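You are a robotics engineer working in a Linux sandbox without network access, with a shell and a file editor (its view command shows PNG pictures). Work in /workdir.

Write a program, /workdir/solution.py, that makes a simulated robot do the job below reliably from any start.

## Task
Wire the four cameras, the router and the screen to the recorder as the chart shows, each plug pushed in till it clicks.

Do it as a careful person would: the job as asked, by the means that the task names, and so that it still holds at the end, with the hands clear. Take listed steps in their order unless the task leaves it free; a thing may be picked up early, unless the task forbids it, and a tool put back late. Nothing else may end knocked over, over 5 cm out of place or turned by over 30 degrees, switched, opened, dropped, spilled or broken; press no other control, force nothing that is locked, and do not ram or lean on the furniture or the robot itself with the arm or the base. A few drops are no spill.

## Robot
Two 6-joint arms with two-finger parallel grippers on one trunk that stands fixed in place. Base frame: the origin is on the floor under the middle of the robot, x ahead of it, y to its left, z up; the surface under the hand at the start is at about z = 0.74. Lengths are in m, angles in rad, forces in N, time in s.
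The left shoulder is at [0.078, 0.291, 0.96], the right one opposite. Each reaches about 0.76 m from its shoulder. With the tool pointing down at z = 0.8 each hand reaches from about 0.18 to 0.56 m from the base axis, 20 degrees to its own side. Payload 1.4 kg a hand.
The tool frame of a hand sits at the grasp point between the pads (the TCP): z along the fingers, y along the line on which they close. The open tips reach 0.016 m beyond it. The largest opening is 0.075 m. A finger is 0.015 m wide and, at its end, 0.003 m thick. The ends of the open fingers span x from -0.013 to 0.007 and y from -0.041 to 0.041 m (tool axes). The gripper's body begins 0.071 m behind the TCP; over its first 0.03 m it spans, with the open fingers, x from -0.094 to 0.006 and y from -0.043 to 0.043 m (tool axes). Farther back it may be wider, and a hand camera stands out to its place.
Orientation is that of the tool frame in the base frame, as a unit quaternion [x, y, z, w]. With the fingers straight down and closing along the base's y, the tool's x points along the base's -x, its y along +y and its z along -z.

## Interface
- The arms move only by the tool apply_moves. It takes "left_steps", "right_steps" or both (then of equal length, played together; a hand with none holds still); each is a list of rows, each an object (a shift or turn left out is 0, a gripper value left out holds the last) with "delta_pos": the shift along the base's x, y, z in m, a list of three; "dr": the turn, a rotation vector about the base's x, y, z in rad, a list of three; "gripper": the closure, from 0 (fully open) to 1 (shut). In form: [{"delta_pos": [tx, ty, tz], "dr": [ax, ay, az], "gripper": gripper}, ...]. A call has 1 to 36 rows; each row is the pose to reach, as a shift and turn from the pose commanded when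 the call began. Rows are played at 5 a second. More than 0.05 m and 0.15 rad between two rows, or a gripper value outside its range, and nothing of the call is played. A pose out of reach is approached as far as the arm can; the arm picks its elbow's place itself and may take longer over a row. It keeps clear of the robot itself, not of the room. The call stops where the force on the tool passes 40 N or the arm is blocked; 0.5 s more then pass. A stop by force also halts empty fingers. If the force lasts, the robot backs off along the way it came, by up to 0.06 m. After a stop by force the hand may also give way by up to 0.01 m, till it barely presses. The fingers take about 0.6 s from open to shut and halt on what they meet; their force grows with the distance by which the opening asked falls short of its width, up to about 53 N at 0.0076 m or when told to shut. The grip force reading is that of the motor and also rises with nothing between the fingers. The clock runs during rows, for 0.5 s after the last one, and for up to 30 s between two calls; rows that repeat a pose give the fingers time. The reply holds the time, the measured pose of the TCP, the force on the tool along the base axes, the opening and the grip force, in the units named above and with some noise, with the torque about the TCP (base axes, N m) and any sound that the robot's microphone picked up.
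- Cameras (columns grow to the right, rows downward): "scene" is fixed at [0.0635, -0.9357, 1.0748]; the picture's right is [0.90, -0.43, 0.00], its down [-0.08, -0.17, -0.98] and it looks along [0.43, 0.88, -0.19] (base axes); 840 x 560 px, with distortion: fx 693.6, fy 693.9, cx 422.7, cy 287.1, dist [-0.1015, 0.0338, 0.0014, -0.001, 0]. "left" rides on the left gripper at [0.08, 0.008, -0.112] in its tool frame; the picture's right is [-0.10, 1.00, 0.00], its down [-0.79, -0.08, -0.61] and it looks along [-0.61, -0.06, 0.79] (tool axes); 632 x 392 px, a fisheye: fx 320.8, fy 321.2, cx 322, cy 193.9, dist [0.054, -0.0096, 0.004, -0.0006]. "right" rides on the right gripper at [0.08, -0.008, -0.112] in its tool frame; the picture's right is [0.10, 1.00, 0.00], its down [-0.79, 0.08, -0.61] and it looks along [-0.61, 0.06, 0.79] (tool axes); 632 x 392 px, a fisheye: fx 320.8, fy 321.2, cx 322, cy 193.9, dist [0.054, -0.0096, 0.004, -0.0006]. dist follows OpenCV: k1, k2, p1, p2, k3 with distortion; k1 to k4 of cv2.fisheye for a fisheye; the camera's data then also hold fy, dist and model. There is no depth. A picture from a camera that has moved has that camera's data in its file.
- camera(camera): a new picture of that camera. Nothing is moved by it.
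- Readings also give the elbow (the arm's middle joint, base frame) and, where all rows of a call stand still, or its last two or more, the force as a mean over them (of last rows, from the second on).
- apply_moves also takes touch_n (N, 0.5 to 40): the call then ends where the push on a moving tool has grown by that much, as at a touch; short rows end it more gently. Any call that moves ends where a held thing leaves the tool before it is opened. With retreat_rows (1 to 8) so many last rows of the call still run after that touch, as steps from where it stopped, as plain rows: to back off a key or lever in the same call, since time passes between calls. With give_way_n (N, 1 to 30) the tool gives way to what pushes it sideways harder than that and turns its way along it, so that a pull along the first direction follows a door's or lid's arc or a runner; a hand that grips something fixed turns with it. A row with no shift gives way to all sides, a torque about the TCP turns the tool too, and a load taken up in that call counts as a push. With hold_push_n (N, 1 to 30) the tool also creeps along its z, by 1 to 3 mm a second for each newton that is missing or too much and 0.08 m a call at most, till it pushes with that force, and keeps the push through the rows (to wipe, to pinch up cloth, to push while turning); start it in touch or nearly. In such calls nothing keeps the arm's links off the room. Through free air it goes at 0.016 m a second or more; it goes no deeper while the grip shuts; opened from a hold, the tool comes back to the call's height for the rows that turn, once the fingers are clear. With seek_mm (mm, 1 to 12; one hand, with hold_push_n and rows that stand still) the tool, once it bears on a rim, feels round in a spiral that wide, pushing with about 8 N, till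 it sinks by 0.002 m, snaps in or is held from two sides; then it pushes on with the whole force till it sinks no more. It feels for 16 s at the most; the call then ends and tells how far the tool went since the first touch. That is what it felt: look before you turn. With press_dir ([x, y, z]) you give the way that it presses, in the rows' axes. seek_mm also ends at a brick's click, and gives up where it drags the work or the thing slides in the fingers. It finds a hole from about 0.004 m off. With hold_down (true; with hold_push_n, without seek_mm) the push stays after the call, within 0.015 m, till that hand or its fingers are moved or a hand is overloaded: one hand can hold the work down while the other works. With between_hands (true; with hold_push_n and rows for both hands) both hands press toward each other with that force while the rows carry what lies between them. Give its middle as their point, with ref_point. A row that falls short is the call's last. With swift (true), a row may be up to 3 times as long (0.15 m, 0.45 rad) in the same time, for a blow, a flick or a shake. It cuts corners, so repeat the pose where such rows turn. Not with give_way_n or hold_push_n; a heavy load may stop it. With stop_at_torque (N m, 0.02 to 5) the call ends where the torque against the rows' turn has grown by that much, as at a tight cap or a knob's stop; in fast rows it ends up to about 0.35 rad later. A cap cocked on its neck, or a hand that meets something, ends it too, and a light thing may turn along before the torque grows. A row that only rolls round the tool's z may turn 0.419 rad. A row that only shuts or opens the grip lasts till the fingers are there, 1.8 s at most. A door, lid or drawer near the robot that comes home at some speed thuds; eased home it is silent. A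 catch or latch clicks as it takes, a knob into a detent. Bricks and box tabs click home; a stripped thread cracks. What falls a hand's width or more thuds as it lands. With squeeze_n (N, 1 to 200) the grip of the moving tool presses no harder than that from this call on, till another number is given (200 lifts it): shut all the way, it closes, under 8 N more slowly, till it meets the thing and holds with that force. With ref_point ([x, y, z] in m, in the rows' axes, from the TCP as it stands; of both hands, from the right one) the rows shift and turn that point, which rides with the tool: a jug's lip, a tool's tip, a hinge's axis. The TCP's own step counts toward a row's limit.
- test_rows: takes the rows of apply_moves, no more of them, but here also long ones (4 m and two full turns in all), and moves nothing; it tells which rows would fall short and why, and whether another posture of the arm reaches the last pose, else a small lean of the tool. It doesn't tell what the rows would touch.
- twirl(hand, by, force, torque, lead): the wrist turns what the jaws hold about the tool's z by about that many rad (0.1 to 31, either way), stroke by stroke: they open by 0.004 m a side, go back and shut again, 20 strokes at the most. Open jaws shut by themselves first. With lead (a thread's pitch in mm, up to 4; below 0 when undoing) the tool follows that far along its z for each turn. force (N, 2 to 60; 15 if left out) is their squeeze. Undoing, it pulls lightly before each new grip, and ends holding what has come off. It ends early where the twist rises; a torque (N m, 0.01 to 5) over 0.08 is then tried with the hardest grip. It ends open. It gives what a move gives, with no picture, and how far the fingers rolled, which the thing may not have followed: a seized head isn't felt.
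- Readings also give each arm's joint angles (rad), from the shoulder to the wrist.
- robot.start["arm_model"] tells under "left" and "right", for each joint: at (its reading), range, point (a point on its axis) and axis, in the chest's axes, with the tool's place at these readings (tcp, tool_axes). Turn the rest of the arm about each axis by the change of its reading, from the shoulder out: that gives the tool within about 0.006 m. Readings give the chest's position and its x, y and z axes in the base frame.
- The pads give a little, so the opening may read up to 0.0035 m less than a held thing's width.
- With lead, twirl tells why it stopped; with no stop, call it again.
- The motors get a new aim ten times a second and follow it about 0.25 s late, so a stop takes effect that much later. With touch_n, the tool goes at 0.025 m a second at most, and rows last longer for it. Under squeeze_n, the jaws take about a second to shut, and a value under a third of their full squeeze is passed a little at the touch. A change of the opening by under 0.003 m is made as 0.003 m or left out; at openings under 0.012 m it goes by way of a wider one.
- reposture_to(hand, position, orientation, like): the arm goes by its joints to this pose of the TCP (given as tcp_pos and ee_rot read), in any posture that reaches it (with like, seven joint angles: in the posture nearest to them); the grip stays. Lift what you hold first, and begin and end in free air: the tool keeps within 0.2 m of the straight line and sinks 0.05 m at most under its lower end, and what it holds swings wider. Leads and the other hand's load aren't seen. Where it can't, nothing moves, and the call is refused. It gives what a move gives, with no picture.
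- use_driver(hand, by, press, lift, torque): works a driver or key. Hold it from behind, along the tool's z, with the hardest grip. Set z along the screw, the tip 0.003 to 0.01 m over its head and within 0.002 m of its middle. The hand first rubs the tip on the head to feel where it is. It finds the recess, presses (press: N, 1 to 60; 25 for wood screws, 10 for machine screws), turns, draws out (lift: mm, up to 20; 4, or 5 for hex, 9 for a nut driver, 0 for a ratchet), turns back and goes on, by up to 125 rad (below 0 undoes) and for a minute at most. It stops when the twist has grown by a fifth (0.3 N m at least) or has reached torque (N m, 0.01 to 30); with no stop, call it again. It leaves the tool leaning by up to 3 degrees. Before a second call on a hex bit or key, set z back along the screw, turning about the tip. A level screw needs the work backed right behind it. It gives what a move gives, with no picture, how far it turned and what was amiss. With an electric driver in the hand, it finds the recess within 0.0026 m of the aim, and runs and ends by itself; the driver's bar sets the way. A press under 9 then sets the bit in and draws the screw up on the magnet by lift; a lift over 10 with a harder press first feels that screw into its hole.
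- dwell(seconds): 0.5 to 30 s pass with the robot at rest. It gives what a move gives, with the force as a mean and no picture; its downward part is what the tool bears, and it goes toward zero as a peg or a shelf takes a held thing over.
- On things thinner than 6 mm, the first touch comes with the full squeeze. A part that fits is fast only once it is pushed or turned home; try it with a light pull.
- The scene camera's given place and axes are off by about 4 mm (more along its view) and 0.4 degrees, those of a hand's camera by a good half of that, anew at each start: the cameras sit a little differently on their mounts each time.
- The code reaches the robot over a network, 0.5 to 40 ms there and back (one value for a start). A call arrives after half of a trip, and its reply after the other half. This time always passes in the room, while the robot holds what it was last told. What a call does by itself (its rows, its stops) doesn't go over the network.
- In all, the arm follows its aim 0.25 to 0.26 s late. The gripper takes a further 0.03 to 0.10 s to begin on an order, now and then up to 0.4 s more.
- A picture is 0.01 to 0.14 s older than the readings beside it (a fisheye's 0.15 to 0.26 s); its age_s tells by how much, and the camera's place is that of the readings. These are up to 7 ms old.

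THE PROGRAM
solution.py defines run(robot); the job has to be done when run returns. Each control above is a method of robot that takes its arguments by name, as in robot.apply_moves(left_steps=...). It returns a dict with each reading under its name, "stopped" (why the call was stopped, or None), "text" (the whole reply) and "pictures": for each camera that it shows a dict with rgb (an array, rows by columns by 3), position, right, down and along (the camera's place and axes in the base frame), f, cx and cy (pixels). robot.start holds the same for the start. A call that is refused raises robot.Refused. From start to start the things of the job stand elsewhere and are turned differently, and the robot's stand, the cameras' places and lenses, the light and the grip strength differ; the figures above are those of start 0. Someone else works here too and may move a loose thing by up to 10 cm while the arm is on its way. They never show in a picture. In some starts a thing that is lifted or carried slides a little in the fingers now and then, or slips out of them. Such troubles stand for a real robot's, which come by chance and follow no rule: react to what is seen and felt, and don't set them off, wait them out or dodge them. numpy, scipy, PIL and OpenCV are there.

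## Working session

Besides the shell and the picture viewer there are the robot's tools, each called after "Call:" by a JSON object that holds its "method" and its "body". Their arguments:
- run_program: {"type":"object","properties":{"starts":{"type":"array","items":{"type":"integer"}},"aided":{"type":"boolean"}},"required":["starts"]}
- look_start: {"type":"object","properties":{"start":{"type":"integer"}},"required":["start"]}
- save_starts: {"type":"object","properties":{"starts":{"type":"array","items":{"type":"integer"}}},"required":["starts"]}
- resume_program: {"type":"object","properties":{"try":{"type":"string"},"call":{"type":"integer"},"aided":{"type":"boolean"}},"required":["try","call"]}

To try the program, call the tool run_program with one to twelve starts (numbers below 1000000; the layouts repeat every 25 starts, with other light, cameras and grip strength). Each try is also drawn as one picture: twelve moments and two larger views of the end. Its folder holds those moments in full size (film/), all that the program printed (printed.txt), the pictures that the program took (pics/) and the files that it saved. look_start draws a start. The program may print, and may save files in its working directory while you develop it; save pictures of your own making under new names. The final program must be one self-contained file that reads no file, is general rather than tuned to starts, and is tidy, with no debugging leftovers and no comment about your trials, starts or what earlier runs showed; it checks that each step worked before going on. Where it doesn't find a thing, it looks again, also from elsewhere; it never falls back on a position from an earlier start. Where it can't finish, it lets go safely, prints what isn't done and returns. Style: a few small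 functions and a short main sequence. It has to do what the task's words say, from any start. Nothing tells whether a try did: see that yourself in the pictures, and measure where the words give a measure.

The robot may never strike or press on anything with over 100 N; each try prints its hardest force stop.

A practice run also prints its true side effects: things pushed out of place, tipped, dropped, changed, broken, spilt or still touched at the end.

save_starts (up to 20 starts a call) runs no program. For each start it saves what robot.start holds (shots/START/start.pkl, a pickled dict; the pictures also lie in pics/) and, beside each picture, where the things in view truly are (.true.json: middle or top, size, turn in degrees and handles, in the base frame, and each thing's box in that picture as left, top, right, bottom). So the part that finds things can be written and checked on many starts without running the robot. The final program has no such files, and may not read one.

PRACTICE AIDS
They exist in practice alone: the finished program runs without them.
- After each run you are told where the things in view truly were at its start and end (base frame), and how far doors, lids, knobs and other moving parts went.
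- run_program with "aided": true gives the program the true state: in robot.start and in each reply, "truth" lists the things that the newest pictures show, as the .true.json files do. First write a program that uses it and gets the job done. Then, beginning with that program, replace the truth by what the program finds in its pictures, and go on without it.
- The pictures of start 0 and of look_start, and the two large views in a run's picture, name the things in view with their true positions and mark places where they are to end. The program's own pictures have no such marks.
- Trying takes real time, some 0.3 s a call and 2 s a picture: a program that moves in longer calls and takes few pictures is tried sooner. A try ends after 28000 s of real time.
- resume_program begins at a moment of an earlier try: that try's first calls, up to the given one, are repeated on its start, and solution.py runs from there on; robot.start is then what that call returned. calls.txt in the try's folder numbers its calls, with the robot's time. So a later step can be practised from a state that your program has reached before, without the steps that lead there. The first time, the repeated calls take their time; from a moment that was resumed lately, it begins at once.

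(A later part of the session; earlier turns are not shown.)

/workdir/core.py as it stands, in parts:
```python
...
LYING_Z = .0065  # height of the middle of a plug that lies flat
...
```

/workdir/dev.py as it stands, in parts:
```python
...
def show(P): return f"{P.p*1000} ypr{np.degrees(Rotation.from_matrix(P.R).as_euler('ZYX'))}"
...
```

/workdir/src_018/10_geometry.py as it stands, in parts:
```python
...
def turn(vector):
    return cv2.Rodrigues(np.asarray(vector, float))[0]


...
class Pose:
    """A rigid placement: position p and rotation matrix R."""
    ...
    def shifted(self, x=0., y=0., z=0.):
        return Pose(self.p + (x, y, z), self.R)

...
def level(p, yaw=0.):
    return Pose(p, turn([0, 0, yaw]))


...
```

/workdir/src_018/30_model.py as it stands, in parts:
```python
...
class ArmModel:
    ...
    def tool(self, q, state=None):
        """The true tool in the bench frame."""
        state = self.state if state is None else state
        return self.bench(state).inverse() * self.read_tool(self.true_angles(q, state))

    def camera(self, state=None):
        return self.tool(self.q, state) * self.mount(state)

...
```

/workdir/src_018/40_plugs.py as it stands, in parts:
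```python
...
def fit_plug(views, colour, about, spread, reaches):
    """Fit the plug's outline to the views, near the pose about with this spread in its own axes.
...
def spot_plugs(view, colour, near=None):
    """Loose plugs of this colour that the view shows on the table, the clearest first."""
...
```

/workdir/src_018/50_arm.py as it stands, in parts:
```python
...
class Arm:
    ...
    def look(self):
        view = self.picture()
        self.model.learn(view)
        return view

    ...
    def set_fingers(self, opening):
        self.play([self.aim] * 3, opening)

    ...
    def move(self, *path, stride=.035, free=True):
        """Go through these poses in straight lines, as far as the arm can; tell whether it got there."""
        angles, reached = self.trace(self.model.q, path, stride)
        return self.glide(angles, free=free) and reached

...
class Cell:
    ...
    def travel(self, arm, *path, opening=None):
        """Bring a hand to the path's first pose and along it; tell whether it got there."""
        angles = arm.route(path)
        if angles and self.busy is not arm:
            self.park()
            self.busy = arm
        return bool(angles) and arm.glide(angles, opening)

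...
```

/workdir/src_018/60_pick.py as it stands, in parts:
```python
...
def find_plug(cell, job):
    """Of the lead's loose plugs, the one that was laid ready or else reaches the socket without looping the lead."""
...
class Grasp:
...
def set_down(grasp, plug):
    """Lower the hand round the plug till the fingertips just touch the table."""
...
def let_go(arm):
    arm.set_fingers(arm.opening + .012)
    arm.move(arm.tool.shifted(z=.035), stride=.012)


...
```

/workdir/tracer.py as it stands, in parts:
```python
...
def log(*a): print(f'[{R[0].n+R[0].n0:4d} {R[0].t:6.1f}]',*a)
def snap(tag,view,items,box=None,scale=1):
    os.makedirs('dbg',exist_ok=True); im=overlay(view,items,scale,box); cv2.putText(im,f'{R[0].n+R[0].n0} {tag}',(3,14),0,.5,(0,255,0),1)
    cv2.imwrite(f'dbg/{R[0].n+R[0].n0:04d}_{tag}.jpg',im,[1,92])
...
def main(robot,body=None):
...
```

```bash
cd /workdir && cat src/70_insert.py src/80_main.py
```

```text
# ---------------------------------------------------------------- plugging in

def inspect(cell, held):
    """See the plug against two patches of the table; tell whether it sits well in the fingers."""
    arm, held.views = held.arm, []
    (x, y, _), yaw = arm.tool.p, tool_yaw(arm.tool)
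    for z, tilt, swing in ((.085, .3, 0), (.1, .4, .25)):
        heading = yaw - np.copysign(swing, yaw)
        pose = tool_pose((min(x, -.05 - .12 * np.cos(heading)), y, z), heading, tilt)
        if not carry(cell, held, arm.aloft(pose)):
            carry(cell, held, arm.aloft(Pose(pose.p, arm.tool.R)))
        held.check()
        held.views.append(arm.look())
    return not held.on_edge() and held.measure() and can_plug_in(cell, arm, held.grip, held.job, -.001)


def feed(held, offset, depth, force):
    """Bring the nose straight forward to this depth, or lightly against what it meets on the way."""
    arm, error = held.arm, held.nose_error
    goals = [arm.tool.shifted(*(x, *offset) - error) for x in np.linspace(error[0], depth, 10)[1:]]
    aims = [arm.aim + arm.angles(goal) - arm.model.q for goal in goals]
    arm.play(aims + [aims[-1] + share * force * arm.strain(held.nose) for share in (.5, 1, 1)])
    held.check()


def feel_front(held, aside):
    """Touch the device beside the socket, to learn how far the nose stands out; tell whether it was felt."""
    feed(held, (aside, 0), .008, 2)
    held.arm.look()
    depth = held.depth
    held.move_on(-depth)
    return abs(depth) < .01


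def line_up(held, offset):
    """Bring the nose to just before the socket's mouth; tell whether the plug still sits as it did."""
    for _ in range(4):
        held.arm.creep(held.tool_at(-.004, *offset), (-.016, 0, 0))
        held.check()
        if np.linalg.norm(held.slip(held.arm.look())) > .0013:
            return False
        if all(abs(held.nose_error[1:] - offset) < (.0006, .001)):
            break
    return True


def enter(held, offset):
    """Feed the nose in; if too high, it slides down the front into the socket.  Tell whether it may be in."""
    feed(held, offset, .01, 2)
    depth, _, height = held.nose_error
    return depth > .001 and -.004 < height < .006


def square_up(held):
    """With the nose in the socket, take the plug to lie on the line from its rear face to the socket's middle."""
    held.check()
    held.in_camera = held.in_camera.shifted(*held.slip(held.arm.look()))
    pitch = held.nose_error[2] / (2 * held.shape.half[0] + held.shape.nose)
    held.in_camera = tipped(held.in_camera, held.shape, .7 * pitch)
    return abs(pitch) < .15


def rocked(held, plug, angle):
    """Poses of the tool that rock the plug once about its nose, up and down and a little from side to side."""
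    nose = Pose((held.shape.half[0] + held.shape.nose, 0, 0))
    phases = np.linspace(0, 2 * np.pi, 11 if angle else 5)[1:]
    turns = [Pose(R=turn([0, angle * np.sin(phase), angle / 2 * np.sin(2 * phase)])) for phase in phases]
    return [plug * nose * rock * nose.inverse() * held.grip for rock in turns]


def press_home(held):
    """Push ever harder till the plug clicks or goes no deeper; tell whether it is home."""
    arm, clicks, force = held.arm, held.arm.clicks, 2
    pushes = (6, 0), (10, 0), (13, 0), (16, 0), (16, .03), (19, .03), (22, .04), (24, .02)
    for harder, rock in pushes:
        if arm.clicks > clicks or not square_up(held):
            break
        force = harder * arm.push(rocked(held, held.job.plug_at(held.depth + .002), rock), held.nose, force, harder)
        if not force or (force >= 10 and held.depth < .001):
            break
    arm.push([arm.tool] * 5, held.nose, force, 0)
    return held.depth > .005 if arm.clicks > clicks else force == pushes[-1][0] and held.depth > held.shape.nose - .003


def draw_out(held):
    """Draw the nose straight back from the socket."""
    for force in (0, -4):
        depths = np.linspace(max(held.depth, -.014), -.014, 6)
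        held.arm.push([held.tool_at(depth) for depth in depths], held.nose, 0, force)
        if held.depth < -.003:
            break
    held.arm.push([held.arm.tool] * 3, held.nose, 0, 0)
    held.check()
    if held.depth > -.003:
        raise Setback("the plug sticks in the socket")


def leave_home(cell, held):
    """Let go of a plug that is home, and see that it stays."""
    let_go(held.arm)
    cell.begun.discard(held.job.socket)
    if held.arm.look().shows_empty(held.job.socket):
        raise Setback("the plug came out again")
    cell.filled.add(held.job.socket)


def plug_in(cell, held):
    """Carry the plug to its socket, push it home and let go; tell whether that was done."""
    socket = held.job.socket
    aside = -np.copysign(.009, SOCKET_Y[socket])
    for offset in ((0, .001), (0, .0025), (0, -.0005)):
        if not inspect(cell, held):
            return False
        if not carry(cell, held, held.tool_at(-.028, aside), held.tool_at(-.012, aside)):
            continue
        held.arm.look()
        if feel_front(held, aside) and line_up(held, offset):
            cell.begun.add(socket)
            if enter(held, offset) and press_home(held):
                leave_home(cell, held)
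                return True
        draw_out(held)
        cell.begun.discard(socket)
    return False


def press_again(cell, job):
    """Grip a plug that stands in its socket and push it home; if it will not go, lay it down to start afresh."""
    grasp = Grasp(arm_for(cell, job), .034)
    arm, plug = grasp.arm, job.plug_at(job.shape.nose - .001)
    if not cell.travel(arm, grasp.tool(plug, .025), opening=grasp.opening):
        raise Setback("the way to the socket is barred")
    arm.look()
    arm.creep(grasp.tool(plug, -.001), (0, 0, .01))
    in_tool = Pose(arm.tool.inverse()(plug.p) * (1, 0, 1), grasp.grip.R.T)
    arm.set_fingers(0)
    held = Held(job, grasp, plug.shifted(-.1, 0, -.035), in_tool)
    if not held.gripped():
        cell.begun.discard(job.socket)
        raise Setback("no plug stands in the socket")
    if press_home(held):
        return leave_home(cell, held)
    draw_out(held)
    cell.begun.discard(job.socket)
    lay_down(cell, held)

# ---------------------------------------------------------------- the job

PATIENCE = 5000  # seconds after which no more attempts are begun


def release(cell):
    """After a setback, lower and let go whatever is between the fingers."""
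    arm = cell.busy
    if arm and arm.squeeze > 15:
        low = Pose((*arm.tool.p[:2], .04), arm.tool.R)
        if arm.opening > .001 and arm.tool.p[2] > .07 and cell.clearance(low, .03) > .005:
            arm.move(low, stride=.015)
        let_go(arm)


def attempt(cell, job):
    """Plug a loose end of the lead in, or at least lay it where it can be taken better."""
    held = take(cell, job, find_plug(cell, job))
    if not (held.grasp.direct and held.gripped() and plug_in(cell, held)):
        lay_down(cell, held)
    job.failed_part = ""


def connect(cell, job):
    """Work at a socket for a few attempts; tell whether its plug is home without a lead having been moved."""
    undisturbed = True
    for _ in range(7):
        if job.socket in cell.filled or max(arm.clock for arm in cell.arms) > PATIENCE:
            break
        try:
            if job.socket in cell.begun:
                press_again(cell, job)
            else:
                undisturbed = False
                attempt(cell, job)
        except Setback as setback:
            print(f"{job.colour} lead to {job.socket}: {setback}")
            release(cell)
        job.attempts += 1
    return undisturbed and job.socket in cell.filled


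def jobs_in_order(cell):
    """One end of the two leads under the sockets comes first; then the leads from the farthest on.

    A plugged lead loops back over the table, and would bury the plugs behind it.
    """
    for colour in CHART:
        places = [s.pose.p[:2] for view in cell.views for s in spot_plugs(view, colour) if s.quality > .62]
        cell.last_seen[colour] = complex(*np.median(places or [(-.25, 0)], axis=0))
    leads = sorted(CHART, key=lambda colour: cell.last_seen[colour].real)
    jobs = [Job(colour, socket) for colour in leads for socket in CHART[colour]]
    return jobs[-4::2] + jobs[:-4] + jobs[-3::2]


def seen_home(views, job):
    """Whether the views plainly show the plug fully in its socket."""
    home = job.plug_at(job.shape.nose)
    near = [view for view in views if len(view.marks) > 3 and abs(view.pose.p[1] - home.p[1]) < .2]
    if not near:
        return False
    plug, found = fit_plug(near, job.colour, home, (.003, .0005, .0005, .02, .02, .02), (3, 2, 2))
    return found > .4 and home.p[0] - plug.p[0] < .001


def check_seats(cell, jobs):
    """Look along the row of devices; a plug that is not seen to be fully in has to be pressed again."""
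    cell.views = []
    for y in (.39, .28, .17, .06, -.06, -.17, -.28, -.39):
        cell.look_from(cell.arms[y < 0], tool_pose((-.13, y, .13), 0, .5))
    doubtful = {job.socket for job in jobs if job.socket in cell.filled and not seen_home(cell.views, job)}
    cell.filled -= doubtful
    cell.begun |= doubtful


def run(robot):
    cell = Cell(robot)
    for arm in cell.arms:
        arm.move(parked(arm))
    if all(find_devices(cell, arm) for arm in cell.arms):
        jobs = jobs_in_order(cell)
        for rounds_left in reversed(range(8)):
            if all([connect(cell, job) for job in jobs]) or not rounds_left:
                break
            check_seats(cell, jobs)
        cell.park()
    for socket in sorted(set(SOCKET_Y) - cell.filled):
        print(f"not done: no plug is home in {socket}")
```

```bash
cd /workdir && sed -n 44,80p src/60_pick.py; cat tracer.py hooks.py; cat sm.sh seg.sh fl.py tv.py
```

```text
def survey(cell, job):
    """Look over the table, from one place after another, till the loose plugs of the lead are seen."""
    wanted, goal = len(set(CHART[job.colour]) - cell.filled - cell.begun), SOCKET_Y[job.socket]
    likely = cell.last_seen[job.colour]
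    spots = sorted(product((-.17, -.24, -.31), (-.32, -.19, -.06, .06, .19, .32)),
                   key=lambda spot: np.hypot(2 * (spot[0] + .06 - likely.real), spot[1] - likely.imag))
    sightings, cell.views = [], []
    for (x, y), whim in zip(spots, job.whims()):
        arm = cell.arms[bool(y + goal / 3 + .1 * (cell.busy.sign if cell.busy else 0) < 0)]
        farther = excess(cell.from_base(.3), x)
        if cell.look_from(arm, tool_pose((x + farther, y, .14), .4 * whim, max(.3 - 4 * farther, -.2))):
            sightings = distinct(sightings + spot_plugs(cell.views[-1], job.colour))
        if sum(s.quality > .7 for s in sightings) >= wanted or (sightings and len(cell.views) > 3 + job.attempts):
            break
    return sightings[:wanted]


def find_plug(cell, job):
    """Of the lead's loose plugs, the one that was laid ready or else reaches the socket without looping the lead."""
    sightings = survey(cell, job)
    if not sightings and not any(view.shows_empty(job.socket) for view in cell.views) and job.attempts % 2:
        cell.begun.add(job.socket)
        raise Setback("the plug may be standing in its socket")
    if not sightings:
        return cord_end(cell, job)
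    if job.laid:
        return min(sightings, key=lambda s: abs(s.pose.spot - cell.last_seen[job.colour]))
    forward = sum(s.pose.R[:, 0] for s in sightings)
    from_right = sorted(sightings, key=lambda s: np.cross(forward, s.pose.p)[2])
    return from_right[-1] if job.socket == max(CHART[job.colour], key=SOCKET_Y.get) else from_right[0]


# ---------------------------------------------------------------- taking a plug

PAD = np.array([0, 0, .012])  # the spot between the fingertips that holds a plug's middle
"""Development tracing: wraps functions of core, logs, saves overlays and resume states."""
import sys,os,pickle,time,functools,json
from dev import *
import core
LIMIT=float(open('/workdir/tmp/limit').read()); R=[None]; LAST=[None]; CELL=[None]
def log(*a): print(f'[{R[0].n+R[0].n0:4d} {R[0].t:6.1f}]',*a)
def snap(tag,view,items,box=None,scale=1):
    os.makedirs('dbg',exist_ok=True); im=overlay(view,items,scale,box); cv2.putText(im,f'{R[0].n+R[0].n0} {tag}',(3,14),0,.5,(0,255,0),1)
    cv2.imwrite(f'dbg/{R[0].n+R[0].n0:04d}_{tag}.jpg',im,[1,92])
def after(owner,name):
    def deco(g):
        f=getattr(owner,name,None)
        if f is None: return
        @functools.wraps(f)
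        def w(*a,**k):
            r=f(*a,**k)
            try: g(r,*a,**k)
            except Exception as e: print('trace error',name,repr(e))
            return r
        setattr(owner,name,w)
    return deco
exec(open('/workdir/hooks.py').read())
def save(cell,i):
    cell.views=[]
    for a in cell.arms: a.robot=None; a.reply={k:v for k,v in a.reply.items() if k!='pictures'}
    pickle.dump((cell,i),open(f'state_{R[0].moved+R[0].n0}.pkl','wb'))
    for a in cell.arms: a.robot=R[0]
def main(robot,body=None):
    sys.stdout=open('out.txt','w',buffering=1); robot=R[0]=Logged(robot); robot.n0=0; t0=time.time()
    f=core.connect; count=[0]; depth=[0]
    core.PATIENCE=LIMIT
    def connect(cell,job):
        if robot.t>LIMIT or job.socket in cell.filled: return True
        CELL[0]=cell; save(cell,cell.order.index(job)); log('=====',count[0],(job.colour,job.socket),{},'resume at',robot.moved+robot.n0); count[0]+=1; return f(cell,job)
    core.connect=connect
    if not {'left','right'}<=set(robot.start.get('pictures',{})):
        p=open('/workdir/tmp/resume').read().split(); cell,i=pickle.load(open(p[0],'rb')); robot.n0=int(p[0].split('_')[-1][:-4]); count[0]=i
        for a in cell.arms: a.robot=robot; a.read(robot.start)
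        if body: body(cell)
        else:
            for job in cell.order[i:i+int(p[1]) if len(p)>1 else None]: core.connect(cell,job)
    else: core.run(robot)
    log('END real %.0f cpu %.0f'%(time.time()-t0,time.process_time()),'missing',set(SOCKET_Y)-CELL[0].filled if CELL[0] else '?')
@after(core.Arm,'look')
def _(v,arm):
    LAST[0]=v; os.makedirs('views',exist_ok=True)
    pickle.dump(dict(side=arm.side,pose=(v.pose.p,v.pose.R),mount=(v.mount.p,v.mount.R),opening=v.opening,marks=v.marks,focal=v.focal,centre=v.centre,lens=v.lens,png=cv2.imencode('.png',v.rgb)[1]),open(f'views/{R[0].n+R[0].n0:04d}.pkl','wb'))
@after(core,'find_devices')
def _(r,cell,arm): log('devices',arm.side,r,arm.model.state[:9]*1000)
@after(core,'spot_plugs')
def _(r,v,col,near=None):
    log('spot',col,'marks',len(v.marks),[f'{s.pose.p*1000} {np.degrees(s.pose.heading):.0f} q{s.quality:.2f}' for s in r]); snap('spot_'+col,v,[(col,s.pose,'%.2f'%s.quality) for s in r])
@after(core,'best_grasp')
def _(g,cell,job,s): log('grasp',g.arm.side[0],f'at {(s.pose.p[:2]*1000).round()} {np.degrees(s.pose.heading):.0f} q{s.quality:.2f}','D' if g.direct else 'IND','%.0f'%(g.place.p[0]*1000),'t%.2f'%np.arcsin(g.grip.R[0,2]),'rev'*int(g.grip.R[1,1]<0),f'l{g.lean} w{g.twist} o{g.opening*1000:.0f}','leeway %.2f room %.3f hazard %.1f'%(g.arm.leeway(g.tool(s.lying)),cell.clearance(g.tool(s.lying),g.opening),hazard(cell,job,s.lying,2*job.shape.half[1],2*job.shape.half[1]+.012)))
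FIT=[None]
@after(core,'fit_plug')
def _(r,views,col,*a,**k):
    FIT[0]=r
    if r[0].p[2]>.03: log('seat',col,r[0].p*1000,'%.2f'%r[1],len(views))
    elif len(views)>1: log('refined',show(r[0]),'%.2f'%r[1],'marks',len(views[-1].marks)); snap('hover_'+col,views[-1],[(col,r[0],'%.2f'%r[1])],(r[0].p,(200,130)),2)
from t12 import heldim
def gs(g): return f"pad {g(PAD)*1000} tilt {np.arcsin(g.R[0,2]):.2f}"
@after(core.Held,'__init__')
def _(r,h,*a): log('shut',h.arm.opening,h.arm.squeeze,gs(h.grip),'tipz %.1f'%(1000*h.arm.tool(hand_points(.016))[:,2].min()))
def hsnap(tag,v,col,P,t):
    cv2.imwrite(f'dbg/{R[0].n+R[0].n0:04d}_{tag}_{col}.jpg',heldim(v,col,P,[f'{R[0].n+R[0].n0} {tag}',t]),[1,92])
@after(core,'see_held')
def _(r,vs,col,E):
    d=E.step_to(r[0]); log('measure %.2f'%r[1],d[:3]*1000,np.degrees(d[3:]),gs((vs[0].mount*r[0]).inverse())); hsnap('held',vs[-1],col,r[0],'%.2f'%r[1])
@after(core.Held,'slip')
def _(r,h,v):
    log('   slip',r@h.in_camera.R*1000,'marks',len(v.marks),'nose',h.arm.tool(h.nose)*1000); hsnap('slip',v,h.job.colour,h.in_camera.shifted(*r),'')
@after(core.Arm,'push')
def _(r,arm,poses,point,f0,f1): log('   push',f1,'nose',arm.tool(point)*1000,'ang',np.degrees(turn_vector(arm.tool.R@poses[-1].R.T)),arm.reply[arm.side+'_ft_force'])
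@after(core.Arm,'read')
def _(r,arm,reply): arm.reply=reply
@after(core,'enter')
def _(r,h,o): log('enter',r,o,h.nose_error*1000,h.arm.reply[h.arm.side+'_ft_force'])
@after(core,'press_home')
def _(r,h): log('press',r,h.nose_error*1000)
@after(core,'plug_in')
def _(r,cell,h): log('PLUGGED' if r else 'FAILED',h.job.socket)
@after(core,'press_again')
def _(r,cell,job): log('REPRESSED',job.socket,job.socket in cell.filled)
@after(core,'lay_down')
def _(r,cell,h,*a): log('laid',show(h.arm.tool*h.grip.inverse()))
@after(core.Arm,'move')
def _(r,arm,*p,**k):
    if not r: log('move failed',arm.side,show(p[-1]))
@after(core.Arm,'follow')
def _(r,arm,angles,*p,**k):
    e=arm.model.q-angles[-1]
    if abs(e).max()>.045: log('   off',(e*1000).round(),arm.reply[arm.side+'_ft_force'],'tcp',arm.tool.p*1000)
@after(core.Held,'move_on')
def _(r,h,l): log('felt %.1f'%(l*1000))
@after(core,'draw_out')
def _(r,h): log('drawn',r,h.nose_error*1000)
@after(core,'jobs_in_order')
def _(r,cell): log('order',[j.socket for j in r]); cell.order=r
@after(core,'check_seats')
def _(r,cell,jobs): log('doubtful',cell.begun,'open',set(SOCKET_Y)-cell.filled-cell.begun)
@after(core,'carry')
def _(r,cell,h,*p):
    if not r: log('carry failed',h.arm.side,show(p[-1]))
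@after(core,'way_down')
def _(r,cell,h): log('way down',r[-1].p*1000,'%.0f'%np.degrees(tool_yaw(r[-1])),'room %.0f'%(1000*elbow_room(cell,h.job,np.array(r[-1].spot))))
@after(core.Cell,'travel')
def _(r,cell,arm,*p,**k):
    if not r: log('travel failed',arm.side,show(p[-1]))
#!/bin/sh
# sm.sh run : one line per connect
awk '/=====/{if(l)print l; l=$0; sub(/\{\}.*/,"",l); sub(/=====/,"",l); g=""} /grasp/{g=$0; sub(/.*grasp /,"",g); sub(/ leeway.*/,"",g); gsub(/ +/," ",g); sub(/ l-?[0-9].*/,"",g); gsub(/\. /," ",g); gsub(/\.\]/,"]",g); sub(/ at /,"",g)} /\] shut/{l=l" |"g; g=""} /PLUGGED/{l=l" OK"} /REPRESSED/{l=l" re OK"} /FAILED/{l=l" F"} /\] laid/{l=l" L"} /lead to/{s=$0; sub(/.*: /,"",s); if(g){l=l" |"g; g=""}; n=split(s,w," "); l=l" !"w[n-1]"_"w[n]} END{print l}' runs/$1/out.txt
#!/bin/sh
# seg.sh run first last [exclude]: raw log lines between call numbers
awk -v a=$2 -v b=$3 '/^\[/{n=substr($0,2,4)+0} n>=a && n<=b' runs/$1/out.txt | grep -v -E "trace error${4:+|$4}" | sed 's/  */ /g' | cut -c1-150
# fl.py run : one line per failed direct grip
import sys,glob,re
for d in sorted(glob.glob(f'runs/{sys.argv[1]}_*')):
    g=ref=sh=''; ms=[]
    for l in open(d+'/out.txt'):
        t=re.sub(r' +',' ',l[14:].strip()).replace('[ ','[')
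        if '=====' in l: col,so=re.findall(r"'(\w+)'",l)[:2]
        elif '] grasp' in l: g=t; n=int(l[1:5]); ref=''; ms=[]
        elif '] refined' in l: v=re.findall(r'-?\d+\.\d*',t); ref='z%s p%s f%s'%(v[2],v[4],v[6])
        elif '] shut' in l: v=re.findall(r'-?\d+\.\d*',t); sh='w%.1f h%s'%(float(v[0])*1000,v[4])
        elif '] measure' in l: v=re.findall(r'-?\d+\.\d*',t); ms.append('m%s:q%s p%s a%s h%s'%(l[1:5].strip(),v[0],v[5],v[7],v[9]))
        elif '] felt' in l: ms.append(t)
        elif '] enter' in l or '] press' in l: ms.append(t[:7])
        elif 'carry failed' in l: ms.append('cf')
        elif 'FAILED' in l: print(d[14:],n,so,re.findall(r'at (.*?) q',g)[0].replace('.',''),'hz'+g.split()[-1],ref,sh,*ms)
# tv.py run n... : hand views (nearest at or before n), upright, small
from dev import *
from dbg import rows
import glob
run=sys.argv[1]; ns=sorted(int(f[-8:-4]) for f in glob.glob(f'runs/{run}/views/*')); ims=[]
want=[]
for a in sys.argv[2:]:
    if '-' in a: lo,hi=map(int,a.split('-')); want+=[k for k in ns if lo<=k<=hi]
    else: want.append(max(k for k in ns if k<=int(a)))
for n in want:
    v=load_view(run,n); im=overlay(v,[]); cv2.putText(im,f'{n} {v.side[0]}',(3,24),0,.9,(0,255,0),2); ims.append(im[60:] if 0 else im)
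rows(ims,210 if len(ims)>12 else 260 if len(ims)>6 else 350)
```

```bash
cd /workdir && ls runs | tail -15; ./sm.sh 018 | grep -v -E "^[^|]*\|[^|]* OK$" | cut -c1-420
```

```text
016_start5
016_start8
017_start20
018_start26
018_start27
018_start29
018_start31
018_start32
018_start35
018_start36
018_start37
018_start41
018_start45
018_start47
018_start49awk: fatal: cannot open file `runs/018/out.txt' for reading: No such file or directory
```

```bash
cd /workdir && for r in runs/018_*; do echo "## $r"; ./sm.sh ${r#runs/} | grep -v -E "^[^|]*\|[^|]* OK$" | cut -c1-520; done
```

```text
## runs/018_start26
[ 270  416.6]  6 ('yellow', '2')  |r[-154 -154] 77 q0.70 IND -62 t0.25 L |r[-159 -13] 53 q0.90 D 0 t0.68 OK
[ 332  508.3]  7 ('yellow', 'YARD')  |r[-261 86] 95 q0.96 IND 0 t0.25 L |l[-190 22] -20 q0.94 D 0 t0.76 OK
[ 391  600.9]  8 ('red', '4')  |l[-135 52] -89 q0.86 IND 4 t0.25 L |r[-173 39] -5 q0.80 D 0 t0.58 F L |r[-132 -62] -2 q0.95 D 0 t0.68 OK
[ 473  726.4]  9 ('red', 'JETTY')  |r[-90 41] 64 q0.76 D -4 t0.76 F L |r[-154 38] 82 q0.91 D 0 t0.76 OK
[ 680 1014.1]  14 ('yellow', 'YARD')  | !the_socket | !the_socket |l[-33 363] 35 q0.80 IND -62 t0.25 L |l[-91 358] 39 q0.91 D 0 t0.76 OK
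## runs/018_start27
[ 142  228.5]  3 ('blue', '1')  |r[-259 86] -88 q0.66 IND -38 t-0.76 rev !is_barred |r[-257 85] -88 q0.78 IND -38 t-0.76 rev !is_barred |r[-257 86] -88 q0.73 IND -38 t-0.68 rev L |l[-70 4] -134 q0.89 D -4 t0.45 !lead_alone |l[-74 1] -123 q0.85 IND -38 t0.25 L |l[-105 44] -119 q0.89 D 4 t0.68 !lead_alone |l[-116 50] -113 q0.77 IND -38 t0.25 L
[ 329  600.3]  5 ('green', '3')  |r[-247 -66] 90 q0.95 D 0 t0.68 F L |r[-83 -14] 68 q0.96 D 0 t0.68 OK
[ 445  768.2]  7 ('yellow', 'YARD')  |r[-169 31] 50 q0.87 IND 0 t0.25 L |r[-149 26] -6 q0.91 IND 0 t0.00 L |r[-149 30] -4 q0.92 IND 0 t0.00 L |r[-143 38] 4 q0.90 IND 4 t0.00 L |r[-141 42] 7 q0.82 IND -4 t0.00 L |r[-138 45] 8 q0.92 IND -4 t0.25 L |l[-76 51] 1 q0.85 D 0 t0.76 OK
[ 599  999.8]  8 ('red', '4')  |l[-132 91] -87 q0.84 D -4 t0.68 F L |l[-135 -7] -59 q0.72 D -4 t0.68 F L |l[-153 48] -69 q0.95 D 4 t0.68 OK
[ 697 1143.0]  9 ('red', 'JETTY')  |r[-248 -148] -135 q0.96 IND 0 t0.30 rev L |r[-154 -334] -81 q0.97 D 0 t0.76 OK
[ 924 1468.5]  14 ('blue', '1')  |l[-86 104] -124 q0.66 D 4 t0.76 F !it_should |l[-76 80] -130 q0.88 D -4 t0.58 F L |l[-140 12] -131 q0.68 D 0 t0.76 F L |l[-78 52] -15 q0.63 D 0 t0.68 F L
## runs/018_start29
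[ 179  285.9]  4 ('green', 'PORCH')  |r[-217 -55] 104 q0.97 D 0 t0.76 F L |r[-90 18] 46 q0.97 D 0 t0.76 OK
[ 356  545.7]  7 ('yellow', 'YARD')  |r[-206 42] 80 q0.88 IND 0 t0.25 L |l[-191 131] -2 q0.91 IND 0 t0.25 L |l[-88 383] 22 q0.95 D 0 t0.76 OK
[ 446  678.4]  8 ('red', '4')  |l[-125 53] -89 q0.71 IND 4 t0.25 L |r[-168 11] -15 q0.73 D 4 t0.68 OK
## runs/018_start31
[ 101  169.3]  2 ('green', 'PORCH')  |r[-237 -45] 88 q0.91 D 0 t0.76 L |r[-233 -45] 88 q0.93 D 0 t0.76 OK
[ 303  460.4]  6 ('red', '4')  |r[-171 22] -97 q0.81 D -4 t0.45 !lead_alone |l[-183 22] -93 q0.68 IND -50 t0.25 L |r[-165 190] 14 q0.95 D 0 t0.68 OK
[ 481  720.4]  9 ('yellow', 'YARD')  |r[-171 88] 70 q0.85 IND 0 t0.25 L |l[-172 189] 47 q0.92 D 0 t0.76 OK
[ 592  879.1]  11 ('black', 'SCREEN')  |r[-88 -99] -89 q0.58 D 0 t0.68 !plug_back |r[ -86 -109] 89 q0.58 IND -38 t0.25 L |r[-186 -62] 109 q0.75 D 4 t0.68 !was_seen |r[-184 -64] 114 q0.93 IND -37 t0.25 L |r[-117 1] 62 q0.82 D 0 t0.68 OK
## runs/018_start32
[ 293  440.5]  7 ('red', 'JETTY')  |l[-241 -127] -94 q0.95 IND 0 t0.25 L |r[-177 6] 8 q0.93 D 0 t0.76 OK
[ 569  833.0]  13 ('black', 'MONITOR')  | !the_socket | re OK
## runs/018_start35
[ 318  473.5]  7 ('yellow', 'YARD')  |r[-183 89] 75 q0.94 IND 0 t0.25 L |l[-157 13] -27 q0.92 D -4 t0.76 OK
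[ 428  631.5]  9 ('red', 'JETTY')  |r[-173 124] -41 q0.94 D 0 t0.76 F L |r[-138 -78] -2 q0.83 D 0 t0.76 OK
[ 497  730.5]  10 ('white', 'NET')  |l[-137 65] -80 q0.61 IND -62 t0.25 !lead_alone |l[-114 74] -59 q0.75 D 4 t0.68 F L |l[-87 135] -27 q0.76 D 0 t0.68 F L |l[-59 138] -89 q0.76 D -4 t0.45 !was_seen |l[-72 123] -52 q0.75 IND -79 t0.25 L |l[-58 133] -80 q0.62 D 4 t0.68 F !it_should |l[-79 149] -25 q0.73 IND -37 t0.25 !lead_alone
[ 777 1153.1]  14 ('white', 'NET')  |l[ -7 294] -173 q0.68 IND 4 t-0.76 rev !lead_alone |l[-82 156] -57 q0.75 IND -37 t0.25 !lead_alone |l[-75 154] -63 q0.79 D 0 t0.68 F L |l[-109 119] -65 q0.75 D 0 t0.68 F L |l[-87 131] -74 q0.77 D 0 t0.68 F L |l[-111 130] -61 q0.81 D 4 t0.68 F L |l[-84 128] -77 q0.74 D 0 t0.68 F L
[ 938 1418.1]  15 ('black', 'SCREEN')  | !not_reach | !not_reach | !the_socket !the_plug !the_plug |r[ -7 -207] -172 q0.56 IND 4 t-0.68 rev !lead_alone !the_plug
## runs/018_start36
[ 349  526.0]  7 ('red', 'JETTY')  |l[-213 16] -73 q0.96 IND 0 t0.25 L |r[-194 -12] -33 q0.96 D 0 t0.76 OK
[ 412  621.0]  8 ('yellow', '2')  |r[-125 -54] 91 q0.80 D 0 t0.68 !plug_back |r[-122 -29] 68 q0.66 IND -50 t0.25 !plug_back |r[-108 -21] 57 q0.94 D -4 t0.68 F L |r[-139 38] 53 q0.90 D 0 t0.68 L |r[-164 46] 63 q0.73 D 0 t0.68 !lead_alone |r[-164 46] 64 q0.75 IND -134 t0.25 L |r[-149 30] 71 q0.78 D 4 t0.68 OK
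[ 643  993.9]  10 ('white', 'NET')  |l[-112 115] -81 q0.73 IND -38 t0.25 L |l[-142 124] -65 q0.93 D 0 t0.68 OK
[ 703 1082.8]  11 ('black', 'SCREEN')  |r[-102 -13] -63 q0.74 IND -38 t0.25 L |r[-88 0] -56 q0.59 IND -38 t0.25 !plug_back |r[-54 43] -72 q0.64 D 4 t0.68 !was_seen |r[-64 0] 80 q0.77 D 0 t0.68 !was_seen |r[-64 21] -77 q0.58 D -4 t0.76 !it_should !the_plug |l[-258 -84] -135 q0.00 IND -62 t0.25 L
[ 957 1528.9]  13 ('black', 'MONITOR')  | L re OK |r[ -94 -165] 6 q0.64 D 4 t0.68 F L |r[-48 8] -89 q0.66 IND 9 t-0.00 rev !lead_alone |r[-47 16] -79 q0.63 D -4 t0.45 !was_seen
## runs/018_start37
[ 303  459.0]  7 ('red', 'JETTY')  |l[-266 -72] -110 q0.80 IND 0 t0.25 L |r[-154 -20] -4 q0.84 D 0 t0.76 OK
[ 420  628.4]  9 ('yellow', 'YARD')  |r[-249 58] 96 q0.91 IND 0 t0.25 L |l[-78 117] 21 q0.95 D 0 t0.76 OK
[ 517  768.3]  11 ('black', 'SCREEN')  |r[-96 -83] 84 q0.71 IND -38 t0.25 L |r[ -91 -133] 23 q0.85 D 0 t0.68 OK
## runs/018_start41
[ 324  482.3]  7 ('red', 'JETTY')  |r[-249 -98] -101 q0.94 IND 0 t0.00 L |r[-201 -147] -72 q0.94 D 0 t0.76 OK
[ 389  578.9]  8 ('white', 'ROUTER')  |l[-114 27] -118 q0.78 D 0 t0.68 !plug_back |l[-120 27] -110 q0.82 IND -38 t0.45 !plug_back |l[-122 28] -108 q0.58 D 4 t0.68 F L |l[-196 139] -73 q0.82 D 0 t0.68 !lead_alone |l[-197 140] -71 q0.85 IND -38 t0.25 L |l[-212 177] -104 q0.89 D 0 t0.68 !lead_alone |l[-213 174] -94 q0.63 IND -38 t0.25 L
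[ 508  804.1]  9 ('white', 'NET')  |l[-216 198] -104 q0.80 D 0 t0.68 F L |l[-181 155] -76 q0.81 D 0 t0.68 !lead_alone |l[-178 150] -73 q0.79 IND -38 t0.25 L |l[-211 199] -96 q0.84 D 0 t0.68 !lead_alone |l[-211 198] -95 q0.81 IND -38 t0.25 L |l[-213 201] -107 q0.88 D 0 t0.68 !lead_alone |l[-213 198] -93 q0.82 IND -38 t0.25 L
[ 619 1002.9]  10 ('black', 'SCREEN')  |r[-94 -52] 68 q0.61 D 0 t0.68 !was_seen |r[-94 -52] 68 q0.60 IND -74 t0.25 !lead_alone |r[-93 -53] 68 q0.79 D -4 t0.68 !was_seen |r[-93 -52] 69 q0.65 IND -62 t0.25 L |r[-109 5] 64 q0.69 D -4 t0.68 F L |r[-76 -11] 45 q0.60 D 4 t0.68 F L |r[-146 24] 58 q0.78 D 0 t0.68 !lead_alone
[ 829 1353.9]  11 ('yellow', 'YARD')  |l[-27 16] -150 q0.57 IND 9 t-0.58 rev !was_seen |r[-116 -26] 149 q0.57 IND -9 t-0.25 rev !lead_alone |r[-351 -45] 149 q0.68 IND -94 t-0.00 rev L |l[-286 82] -97 q0.83 D 0 t0.76 OK
[1004 1631.7]  14 ('white', 'ROUTER')  |l[-186 150] -90 q0.73 D 0 t0.68 !lead_alone |l[-184 150] -90 q0.76 IND -58 t-0.25 rev L |l[-112 167] -38 q0.75 D 0 t0.68 F L
## runs/018_start45
[ 146  236.0]  3 ('blue', '1')  |l[-289 57] -89 q0.88 D 0 t0.68 F L |l[-202 139] -85 q0.97 D 0 t0.68 OK
[ 334  504.6]  7 ('red', 'JETTY')  |l[-265 73] -116 q0.81 IND 0 t0.68 L |r[-197 42] -24 q0.83 IND 0 t0.00 L |r[-149 20] 6 q0.91 D 0 t0.76 F L |r[-108 20] 67 q0.76 D 0 t0.76 F !plug_back |r[-139 -29] 8 q0.63 IND -38 t0.25 L |r[-169 -4] -17 q0.58 D 0 t0.76 F L |r[-145 -15] 12 q0.64 D 0 t0.76 F L
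[ 552  842.7]  9 ('yellow', 'YARD')  |l[-120 -15] 9 q0.78 D -4 t0.76 F !plug_back |r[-111 -0] -10 q0.84 IND -38 t0.25 L |l[-123 199] 20 q0.76 IND -38 t0.25 L |l[-85 256] 24 q0.94 D 0 t0.76 OK
[ 685 1044.1]  11 ('white', 'NET')  |l[-56 78] -36 q0.95 IND -86 t0.25 !lead_alone |l[-57 76] -40 q0.95 D 0 t0.68 OK
[ 822 1230.7]  14 ('red', 'JETTY')  |r[-174 -21] -8 q0.64 IND -4 t0.25 L |r[-153 -66] -11 q0.66 D 0 t0.76 F L |r[ -93 -233] 28 q0.66 D 0 t0.76 F L |r[ -89 -148] 18 q0.65 D 0 t0.76 F L |r[-159 -95] 31 q0.60 D 0 t0.76 F L |r[ -87 -148] 11 q0.64 D 0 t0.76 F L |r[-154 -323] -11 q0.67 D 0 t0.76 F L
[1020 1536.9]  15 ('black', 'SCREEN')  | L re OK |r[ -76 -161] -10 q0.84 D 0 t0.68 OK
## runs/018_start47
[  20   41.1]  0 ('white', 'ROUTER')  |l[-51 65] -74 q0.96 D 0 t0.68 F L |l[-152 53] -63 q0.91 D 0 t0.68 OK
[ 302  468.6]  6 ('red', '4')  |l[-163 141] -71 q0.90 D 0 t0.76 !lead_alone |l[-132 143] -60 q0.70 IND -38 t0.25 L |l[-166 38] -70 q0.96 D 4 t0.76 OK
[ 390  603.4]  7 ('red', 'JETTY')  |l[-47 -12] 16 q0.96 IND -74 t0.25 L |r[-39 -54] -7 q0.69 IND -97 t0.25 L |r[-140 -20] 17 q0.94 D 0 t0.76 OK
[ 471  730.4]  8 ('yellow', '2')  |r[-128 -101] 108 q0.69 IND -38 t0.25 L |r[-212 -77] 87 q0.76 D 0 t0.68 OK
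[ 533  825.4]  9 ('yellow', 'YARD')  |r[-159 -88] 110 q0.85 IND 0 t0.25 L |l[-199 35] -9 q0.92 D 0 t0.76 F L |l[-106 349] -4 q0.78 D 0 t0.76 F L |l[-90 336] -16 q0.88 D 0 t0.76 OK
[ 724 1101.7]  10 ('white', 'NET')  |l[-75 114] -44 q0.96 D -4 t0.68 !plug_back |l[-79 114] -33 q0.95 IND -38 t0.25 L |l[-131 110] -16 q0.96 D 0 t0.68 OK
[ 892 1353.1]  12 ('white', 'ROUTER')  | L re OK |l[-135 328] 30 q0.70 D 0 t0.68 F L |l[-77 288] 108 q0.71 D -4 t0.45 !was_seen |l[-96 295] 71 q0.63 D -4 t0.68 !was_seen |l[-98 293] 71 q0.62 D -4 t0.68 !was_seen |l[ -8 295] -173 q0.67 IND 4 t-0.76 rev !lead_alone |l[-88 296] 114 q0.74 IND 9 t-0.25 rev L
[1073 1663.8]  15 ('white', 'ROUTER')  |l[-105 152] 120 q0.61 IND 9 t-0.25 rev L
## runs/018_start49
[ 149  239.3]  3 ('blue', '1')  |l[-259 131] -94 q0.89 D 0 t0.68 F L |l[-92 64] -37 q0.95 D 0 t0.68 OK
[ 264  404.6]  5 ('green', '3')  |r[-237 -119] 87 q0.77 D 0 t0.68 F L |r[ -84 -331] 24 q0.94 D 0 t0.68 OK
[ 380  566.5]  7 ('yellow', 'YARD')  |r[-180 86] 73 q0.89 IND 0 t0.25 L |l[-71 100] 0 q0.91 D 0 t0.76 OK
[ 491  727.8]  9 ('red', 'JETTY')  |l[-156 141] -52 q0.92 IND 0 t0.25 !plug_back |l[-193 122] -67 q0.57 IND -38 t0.25 L |r[-131 101] -30 q0.83 D 0 t0.76 F L |r[-99 109] 42 q0.58 D 0 t0.76 F !plug_back |r[-101 60] 44 q0.72 IND -67 t0.25 L |r[-159 -66] 151 q0.82 D 0 t0.76 F L |r[ -90 -141] 42 q0.92 D -4 t0.76 OK
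[ 754 1130.3]  11 ('white', 'NET')  |r[-135 -10] 101 q0.68 D -4 t0.68 F !plug_back |l[-120 87] -117 q0.69 D 0 t0.68 !lead_alone |r[-103 86] 67 q0.71 IND -38 t0.25 !lead_alone |r[-93 87] 56 q0.70 D 4 t0.68 !lead_alone |l[-76 85] 42 q0.57 D 4 t0.68 !lead_alone |r[-82 90] 23 q0.69 D 4 t0.68 !was_seen |l[-79 86] 36 q0.68 D 4 t0.68 !lead_alone
[1034 1601.5]  15 ('white', 'NET')  |r[-76 89] 30 q0.60 D 4 t0.68 !lead_alone |l[-79 88] 35 q0.60 D 4 t0.68 !lead_alone
```

```bash
cd /workdir && ls runs/018_start45 runs/018_start45/film; cat dev.py | head -80
```

```text
runs/018_start45:
calls.pkl
calls.txt
dbg
film
film.png
out.txt
pics
printed.txt
solution.py
state_1020.pkl
state_103.pkl
state_145.pkl
state_20.pkl
state_207.pkl
state_251.pkl
state_292.pkl
state_333.pkl
state_509.pkl
state_551.pkl
state_64.pkl
state_645.pkl
state_684.pkl
state_773.pkl
state_797.pkl
state_821.pkl
views

runs/018_start45/film:
00_0s.png
01_63s.png
02_112s.png
03_162s.png
04_260s.png
05_399s.png
06_615s.png
07_798s.png
08_984s.png
09_1151s.png
10_1419s.png
11_1727s.png
import sys,pickle,time,os
import numpy as np,cv2
import core
from core import *
np.set_printoptions(precision=1,suppress=True,linewidth=200)
def show(P): return f"{P.p*1000} ypr{np.degrees(Rotation.from_matrix(P.R).as_euler('ZYX'))}"
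def overlay(view,items,scale=1,box=None):
    im=view.rgb[:,:,::-1]; o=np.zeros(2)
    if box is not None:
        c=view.pixels(box[0]); w,h=box[1]; o=np.clip(np.round(c-(w/2,h/2)),0,(632-w,392-h)).astype(int); im=im[o[1]:o[1]+h,o[0]:o[0]+w]
    im=cv2.resize(im,None,fx=scale,fy=scale,interpolation=cv2.INTER_CUBIC); txt=[]
    for col,P,t in items:
        pts,_,_=outline(shape_of(col),P.inverse()(view.pose.p))
        for p in (view.pixels(P(pts))-o+.5)*scale-.5: cv2.circle(im,tuple(np.round(p).astype(int)),0 if scale<3 else 1,(255,0,255),-1)
        p=(view.pixels(P([.014+shape_of(col).nose,0,0]))-o+.5)*scale-.5; cv2.circle(im,tuple(np.round(p).astype(int)),2,(255,255,0),-1); txt.append((p,t))
    im=im[::-1,::-1].copy()
    for p,t in txt: cv2.putText(im,t,(int(im.shape[1]-p[0]),int(im.shape[0]-p[1])),0,.4,(255,0,0))
    return im
def tile(ims,cols,f='/workdir/tmp/a.png'):
    ims=list(ims)
    while len(ims)%cols: ims.append(ims[0]*0)
    cv2.imwrite(f,np.vstack([np.hstack(ims[i:i+cols]) for i in range(0,len(ims),cols)]))
def extra(r): return {k:v for k,v in r.items() if not k.startswith(('left','right','chest','text','pictures','truth'))}
class Logged:
    """Development wrapper: records every call and reply."""
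    def __init__(s,robot):
        s.robot=robot; s.start=robot.start; s.Refused=robot.Refused; s.n=0; s.t=0; s.moved=0; s.n0=0
        s.f=open('calls.pkl','wb'); s.dump(('start',{},robot.start))
    def dump(s,c):
        r=dict(c[2]); r['pictures']={k:{**p,'rgb':None} for k,p in r.get('pictures',{}).items()}
        pickle.dump((c[0],c[1],r),s.f); s.f.flush()
    def __getattr__(s,name):
        def f(**kw):
            r=getattr(s.robot,name)(**kw); s.n+=1; s.dump((name,kw,r)); s.t=r.get('t',s.t)
            if name!='camera': s.moved=s.n
            e={k:v for k,v in extra(r).items() if k not in('t','taken','stops so far') and not k.startswith('stopped in') and v}
            if e: print(f'   [#{s.n+s.n0} t={s.t}]',e)
            return r
        return f
def calls(d):
    out=[]
    with open(d+'/calls.pkl','rb') as f:
        while True:
            try: out.append(pickle.load(f))
            except EOFError: return out
def load_view(run,n):
    d=pickle.load(open(f'/workdir/runs/{run}/views/{n:04d}.pkl','rb'))
    v=View(dict(rgb=cv2.imdecode(d['png'],1),f=d['focal'][0],fy=d['focal'][1],cx=d['centre'][0],cy=d['centre'][1],dist=d['lens']),Pose(*d['pose']),Pose(*d['mount']),d['opening']); v.marks=d['marks']; v.side=d['side']
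    return v
```

```bash
cd /workdir && python3 - <<'E'
import cv2,numpy as np,glob
fs=sorted(glob.glob('runs/018_start45/film/*'))
ims=[cv2.imread(f) for f in fs]
print(ims[0].shape)
cv2.imwrite('tmp/a.png',np.vstack([np.hstack([ims[0],ims[7]]),np.hstack([ims[9],ims[11]])]))
E
```

```text
(400, 640, 3)
```

View /workdir/tmp/a.png

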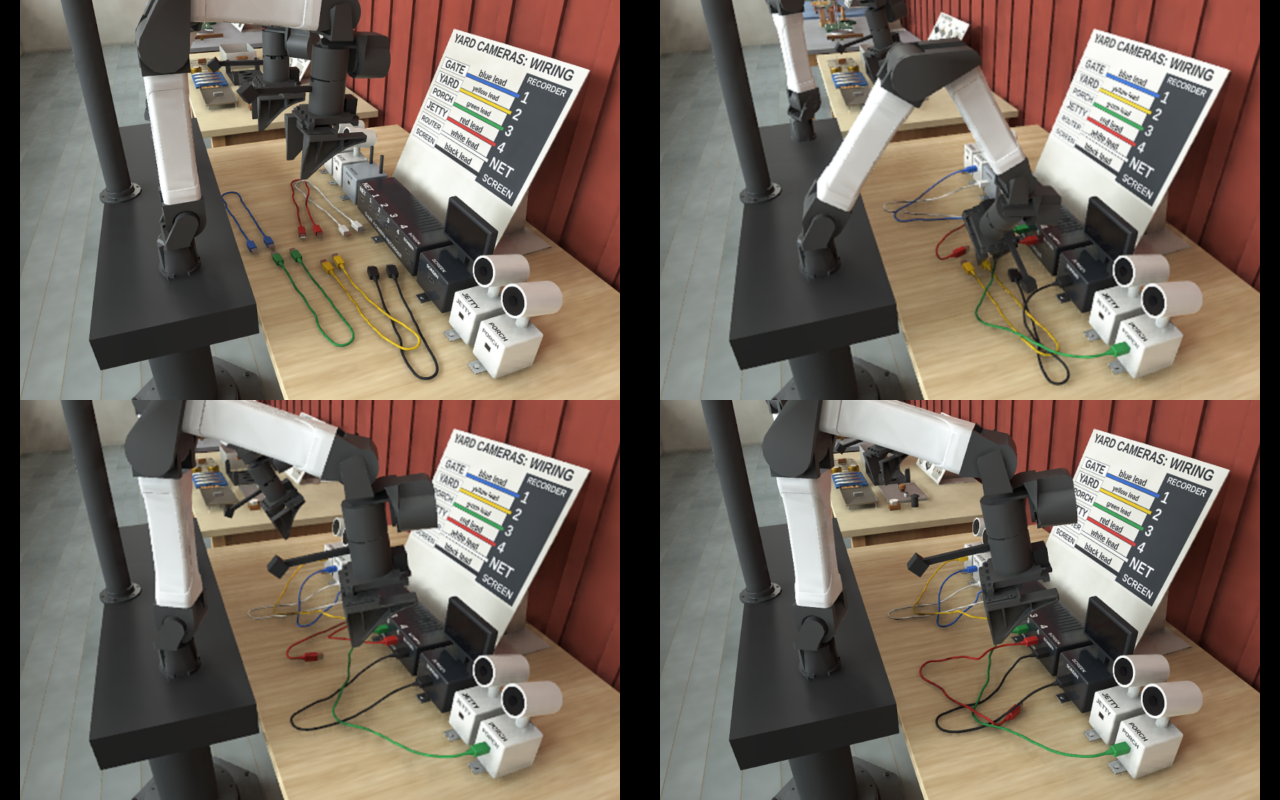

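```bash
cd /workdir && cat stub.py && sed -n 815,826p runs/018_start45/calls.txt && cat > exp1.py <<'E'
from tracer import *
import tracer
def rollfit(views,col,plug):
    out=[]
    for r in np.radians([0,30,60,90,120,150]):
        P=plug.shifted(z=.002)*Pose(R=turn([r,0,0]))
        fit,found=core.fit_plug.__wrapped__(views,col,P,(.004,.004,.003,.4,.15,.1),(4,3,2,2))
        out.append((round(found,2),int(np.degrees(Rotation.from_matrix(fit.R).as_euler('ZYX')[2]))%180,fit))
    out.sort(key=lambda o:-o[0]); log('roll',[o[:2] for o in out],show(out[0][2]))
    for k,v in enumerate(views): snap(f'roll{k}',v,[],(out[0][2].p,(160,120)),2)
    return out[0][2]
def observe(cell,arm,job,plug):
    vs=[]
    for lean in (-.5,.5,0):
        g=Grasp(arm,.06,0,.25,lean=lean)
        cell.travel(arm,g.tool(plug,.06),opening=.06); vs.append(arm.look())
    ss=spot_plugs(vs[-1],job.colour,plug.p) or spot_plugs(vs[0],job.colour,plug.p)
    if ss: plug=ss[0].lying
    f=rollfit(vs,job.colour,plug)
    return level((*f.p[:2],LYING_Z),f.heading)
def body(cell):
    job=[j for j in cell.order if j.socket=='JETTY'][0]; job.attempts=0
    plug=find_plug(cell,job).lying; arm=cell.arms[1]
    for d in (1,1,1,1,-1,-1,-1,-1,-1,-1):
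        plug=observe(cell,arm,job,plug); arm.robot.camera(camera='scene')
        g=Grasp(arm,.032,0,.25,lean=-.45*d)
        cell.travel(arm,g.tool(plug,.04),g.tool(plug,.025),opening=g.opening); arm.look()
        set_down(g,plug); arm.set_fingers(0); log('stroke',d,'width',arm.opening)
        ok=arm.move(*[replace(g,lean=l*d,opening=.028).tool(plug).shifted(z=.001) for l in (-.45,0,.5,1.05)],free=False)
        log('rolled',ok,arm.opening); let_go(arm)
    observe(cell,arm,job,plug)
E
cat > solution.py <<'E'
import sys
sys.path.insert(0,'/workdir')
def run(robot):
    import tracer,exp1
    tracer.main(robot,exp1.body)
E
echo "/workdir/runs/018_start45/state_821.pkl" > tmp/resume; echo 9000 > tmp/limit; python3 -c "import exp1"
```

```text
import sys; sys.path.insert(0,'/workdir')
import tracer
def run(robot): tracer.main(robot)
815 1221.0 s camera
816 1223.6 s apply_moves
817 1223.7 s camera
818 1226.3 s apply_moves
819 1227.9 s apply_moves
820 1229.0 s apply_moves
821 1230.7 s apply_moves
822 1230.7 s camera
823 1233.4 s apply_moves
824 1233.4 s camera
825 1236.0 s apply_moves
826 1236.0 s camera
```

Call:
{"method": "resume_program", "body": {"try": "018_start45", "call": 821}}

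```text
start 45: the program ran to its end; ended at 1485 s after 155 calls; force stops 0; side effects: none; picture: runs/019_start45/film.png
truly, at the start (base frame, m): blue lead middle [0.215, 0.019, 0.743]; blue plug middle [0.211, -0.132, 0.746], turned -174.0 degrees; blue plug middle [0.251, -0.127, 0.746], turned -174.0 degrees; yellow lead middle [0.382, -0.397, 0.745]; yellow plug middle [0.346, -0.255, 0.746], turned 7.0 degrees; yellow plug middle [0.374, -0.244, 0.746], turned 1.0 degrees; green lead middle [0.293, -0.343, 0.743]; green plug middle [0.254, -0.194, 0.746], turned 8.0 degrees; green plug middle [0.295, -0.195, 0.746], turned 7.0 degrees; red lead middle [0.377, 0.032, 0.744]; red plug middle [0.333, -0.112, 0.746], turned 169.0 degrees; red plug middle [0.369, -0.118, 0.746], turned 178.0 degrees; white lead middle [0.423, 0.013, 0.744]; white plug middle [0.428, -0.138, 0.746], turned -176.0 degrees; white plug middle [0.464, -0.131, 0.746], turned -170.0 degrees; black lead middle [0.421, -0.453, 0.743]
truly, at the end (base frame, m): blue lead middle [0.406, -0.031, 0.774]; blue plug middle [0.486, -0.121, 0.785], turned -91.0 degrees; blue plug middle [0.486, 0.1, 0.785], turned -89.0 degrees; yellow lead middle [0.369, 0.009, 0.767]; yellow plug middle [0.486, 0.174, 0.785], turned -88.0 degrees; yellow plug middle [0.486, -0.166, 0.784], turned -92.0 degrees; green lead middle [0.377, -0.393, 0.764]; green plug middle [0.486, -0.214, 0.785], turned -88.0 degrees; green plug middle [0.486, -0.574, 0.785], turned -92.0 degrees; red lead middle [0.409, -0.166, 0.761]; red plug middle [0.358, -0.203, 0.748], turned -71.0 degrees; red plug middle [0.486, -0.258, 0.785], turned -92.0 degrees; white lead middle [0.343, -0.017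, 0.758]; white plug middle [0.486, -0.075, 0.785], turned -90.0 degrees; white plug middle [0.486, 0.012, 0.785], turned -90.0 degrees; black lead middle [0.342, -0.366, 0.757]
```

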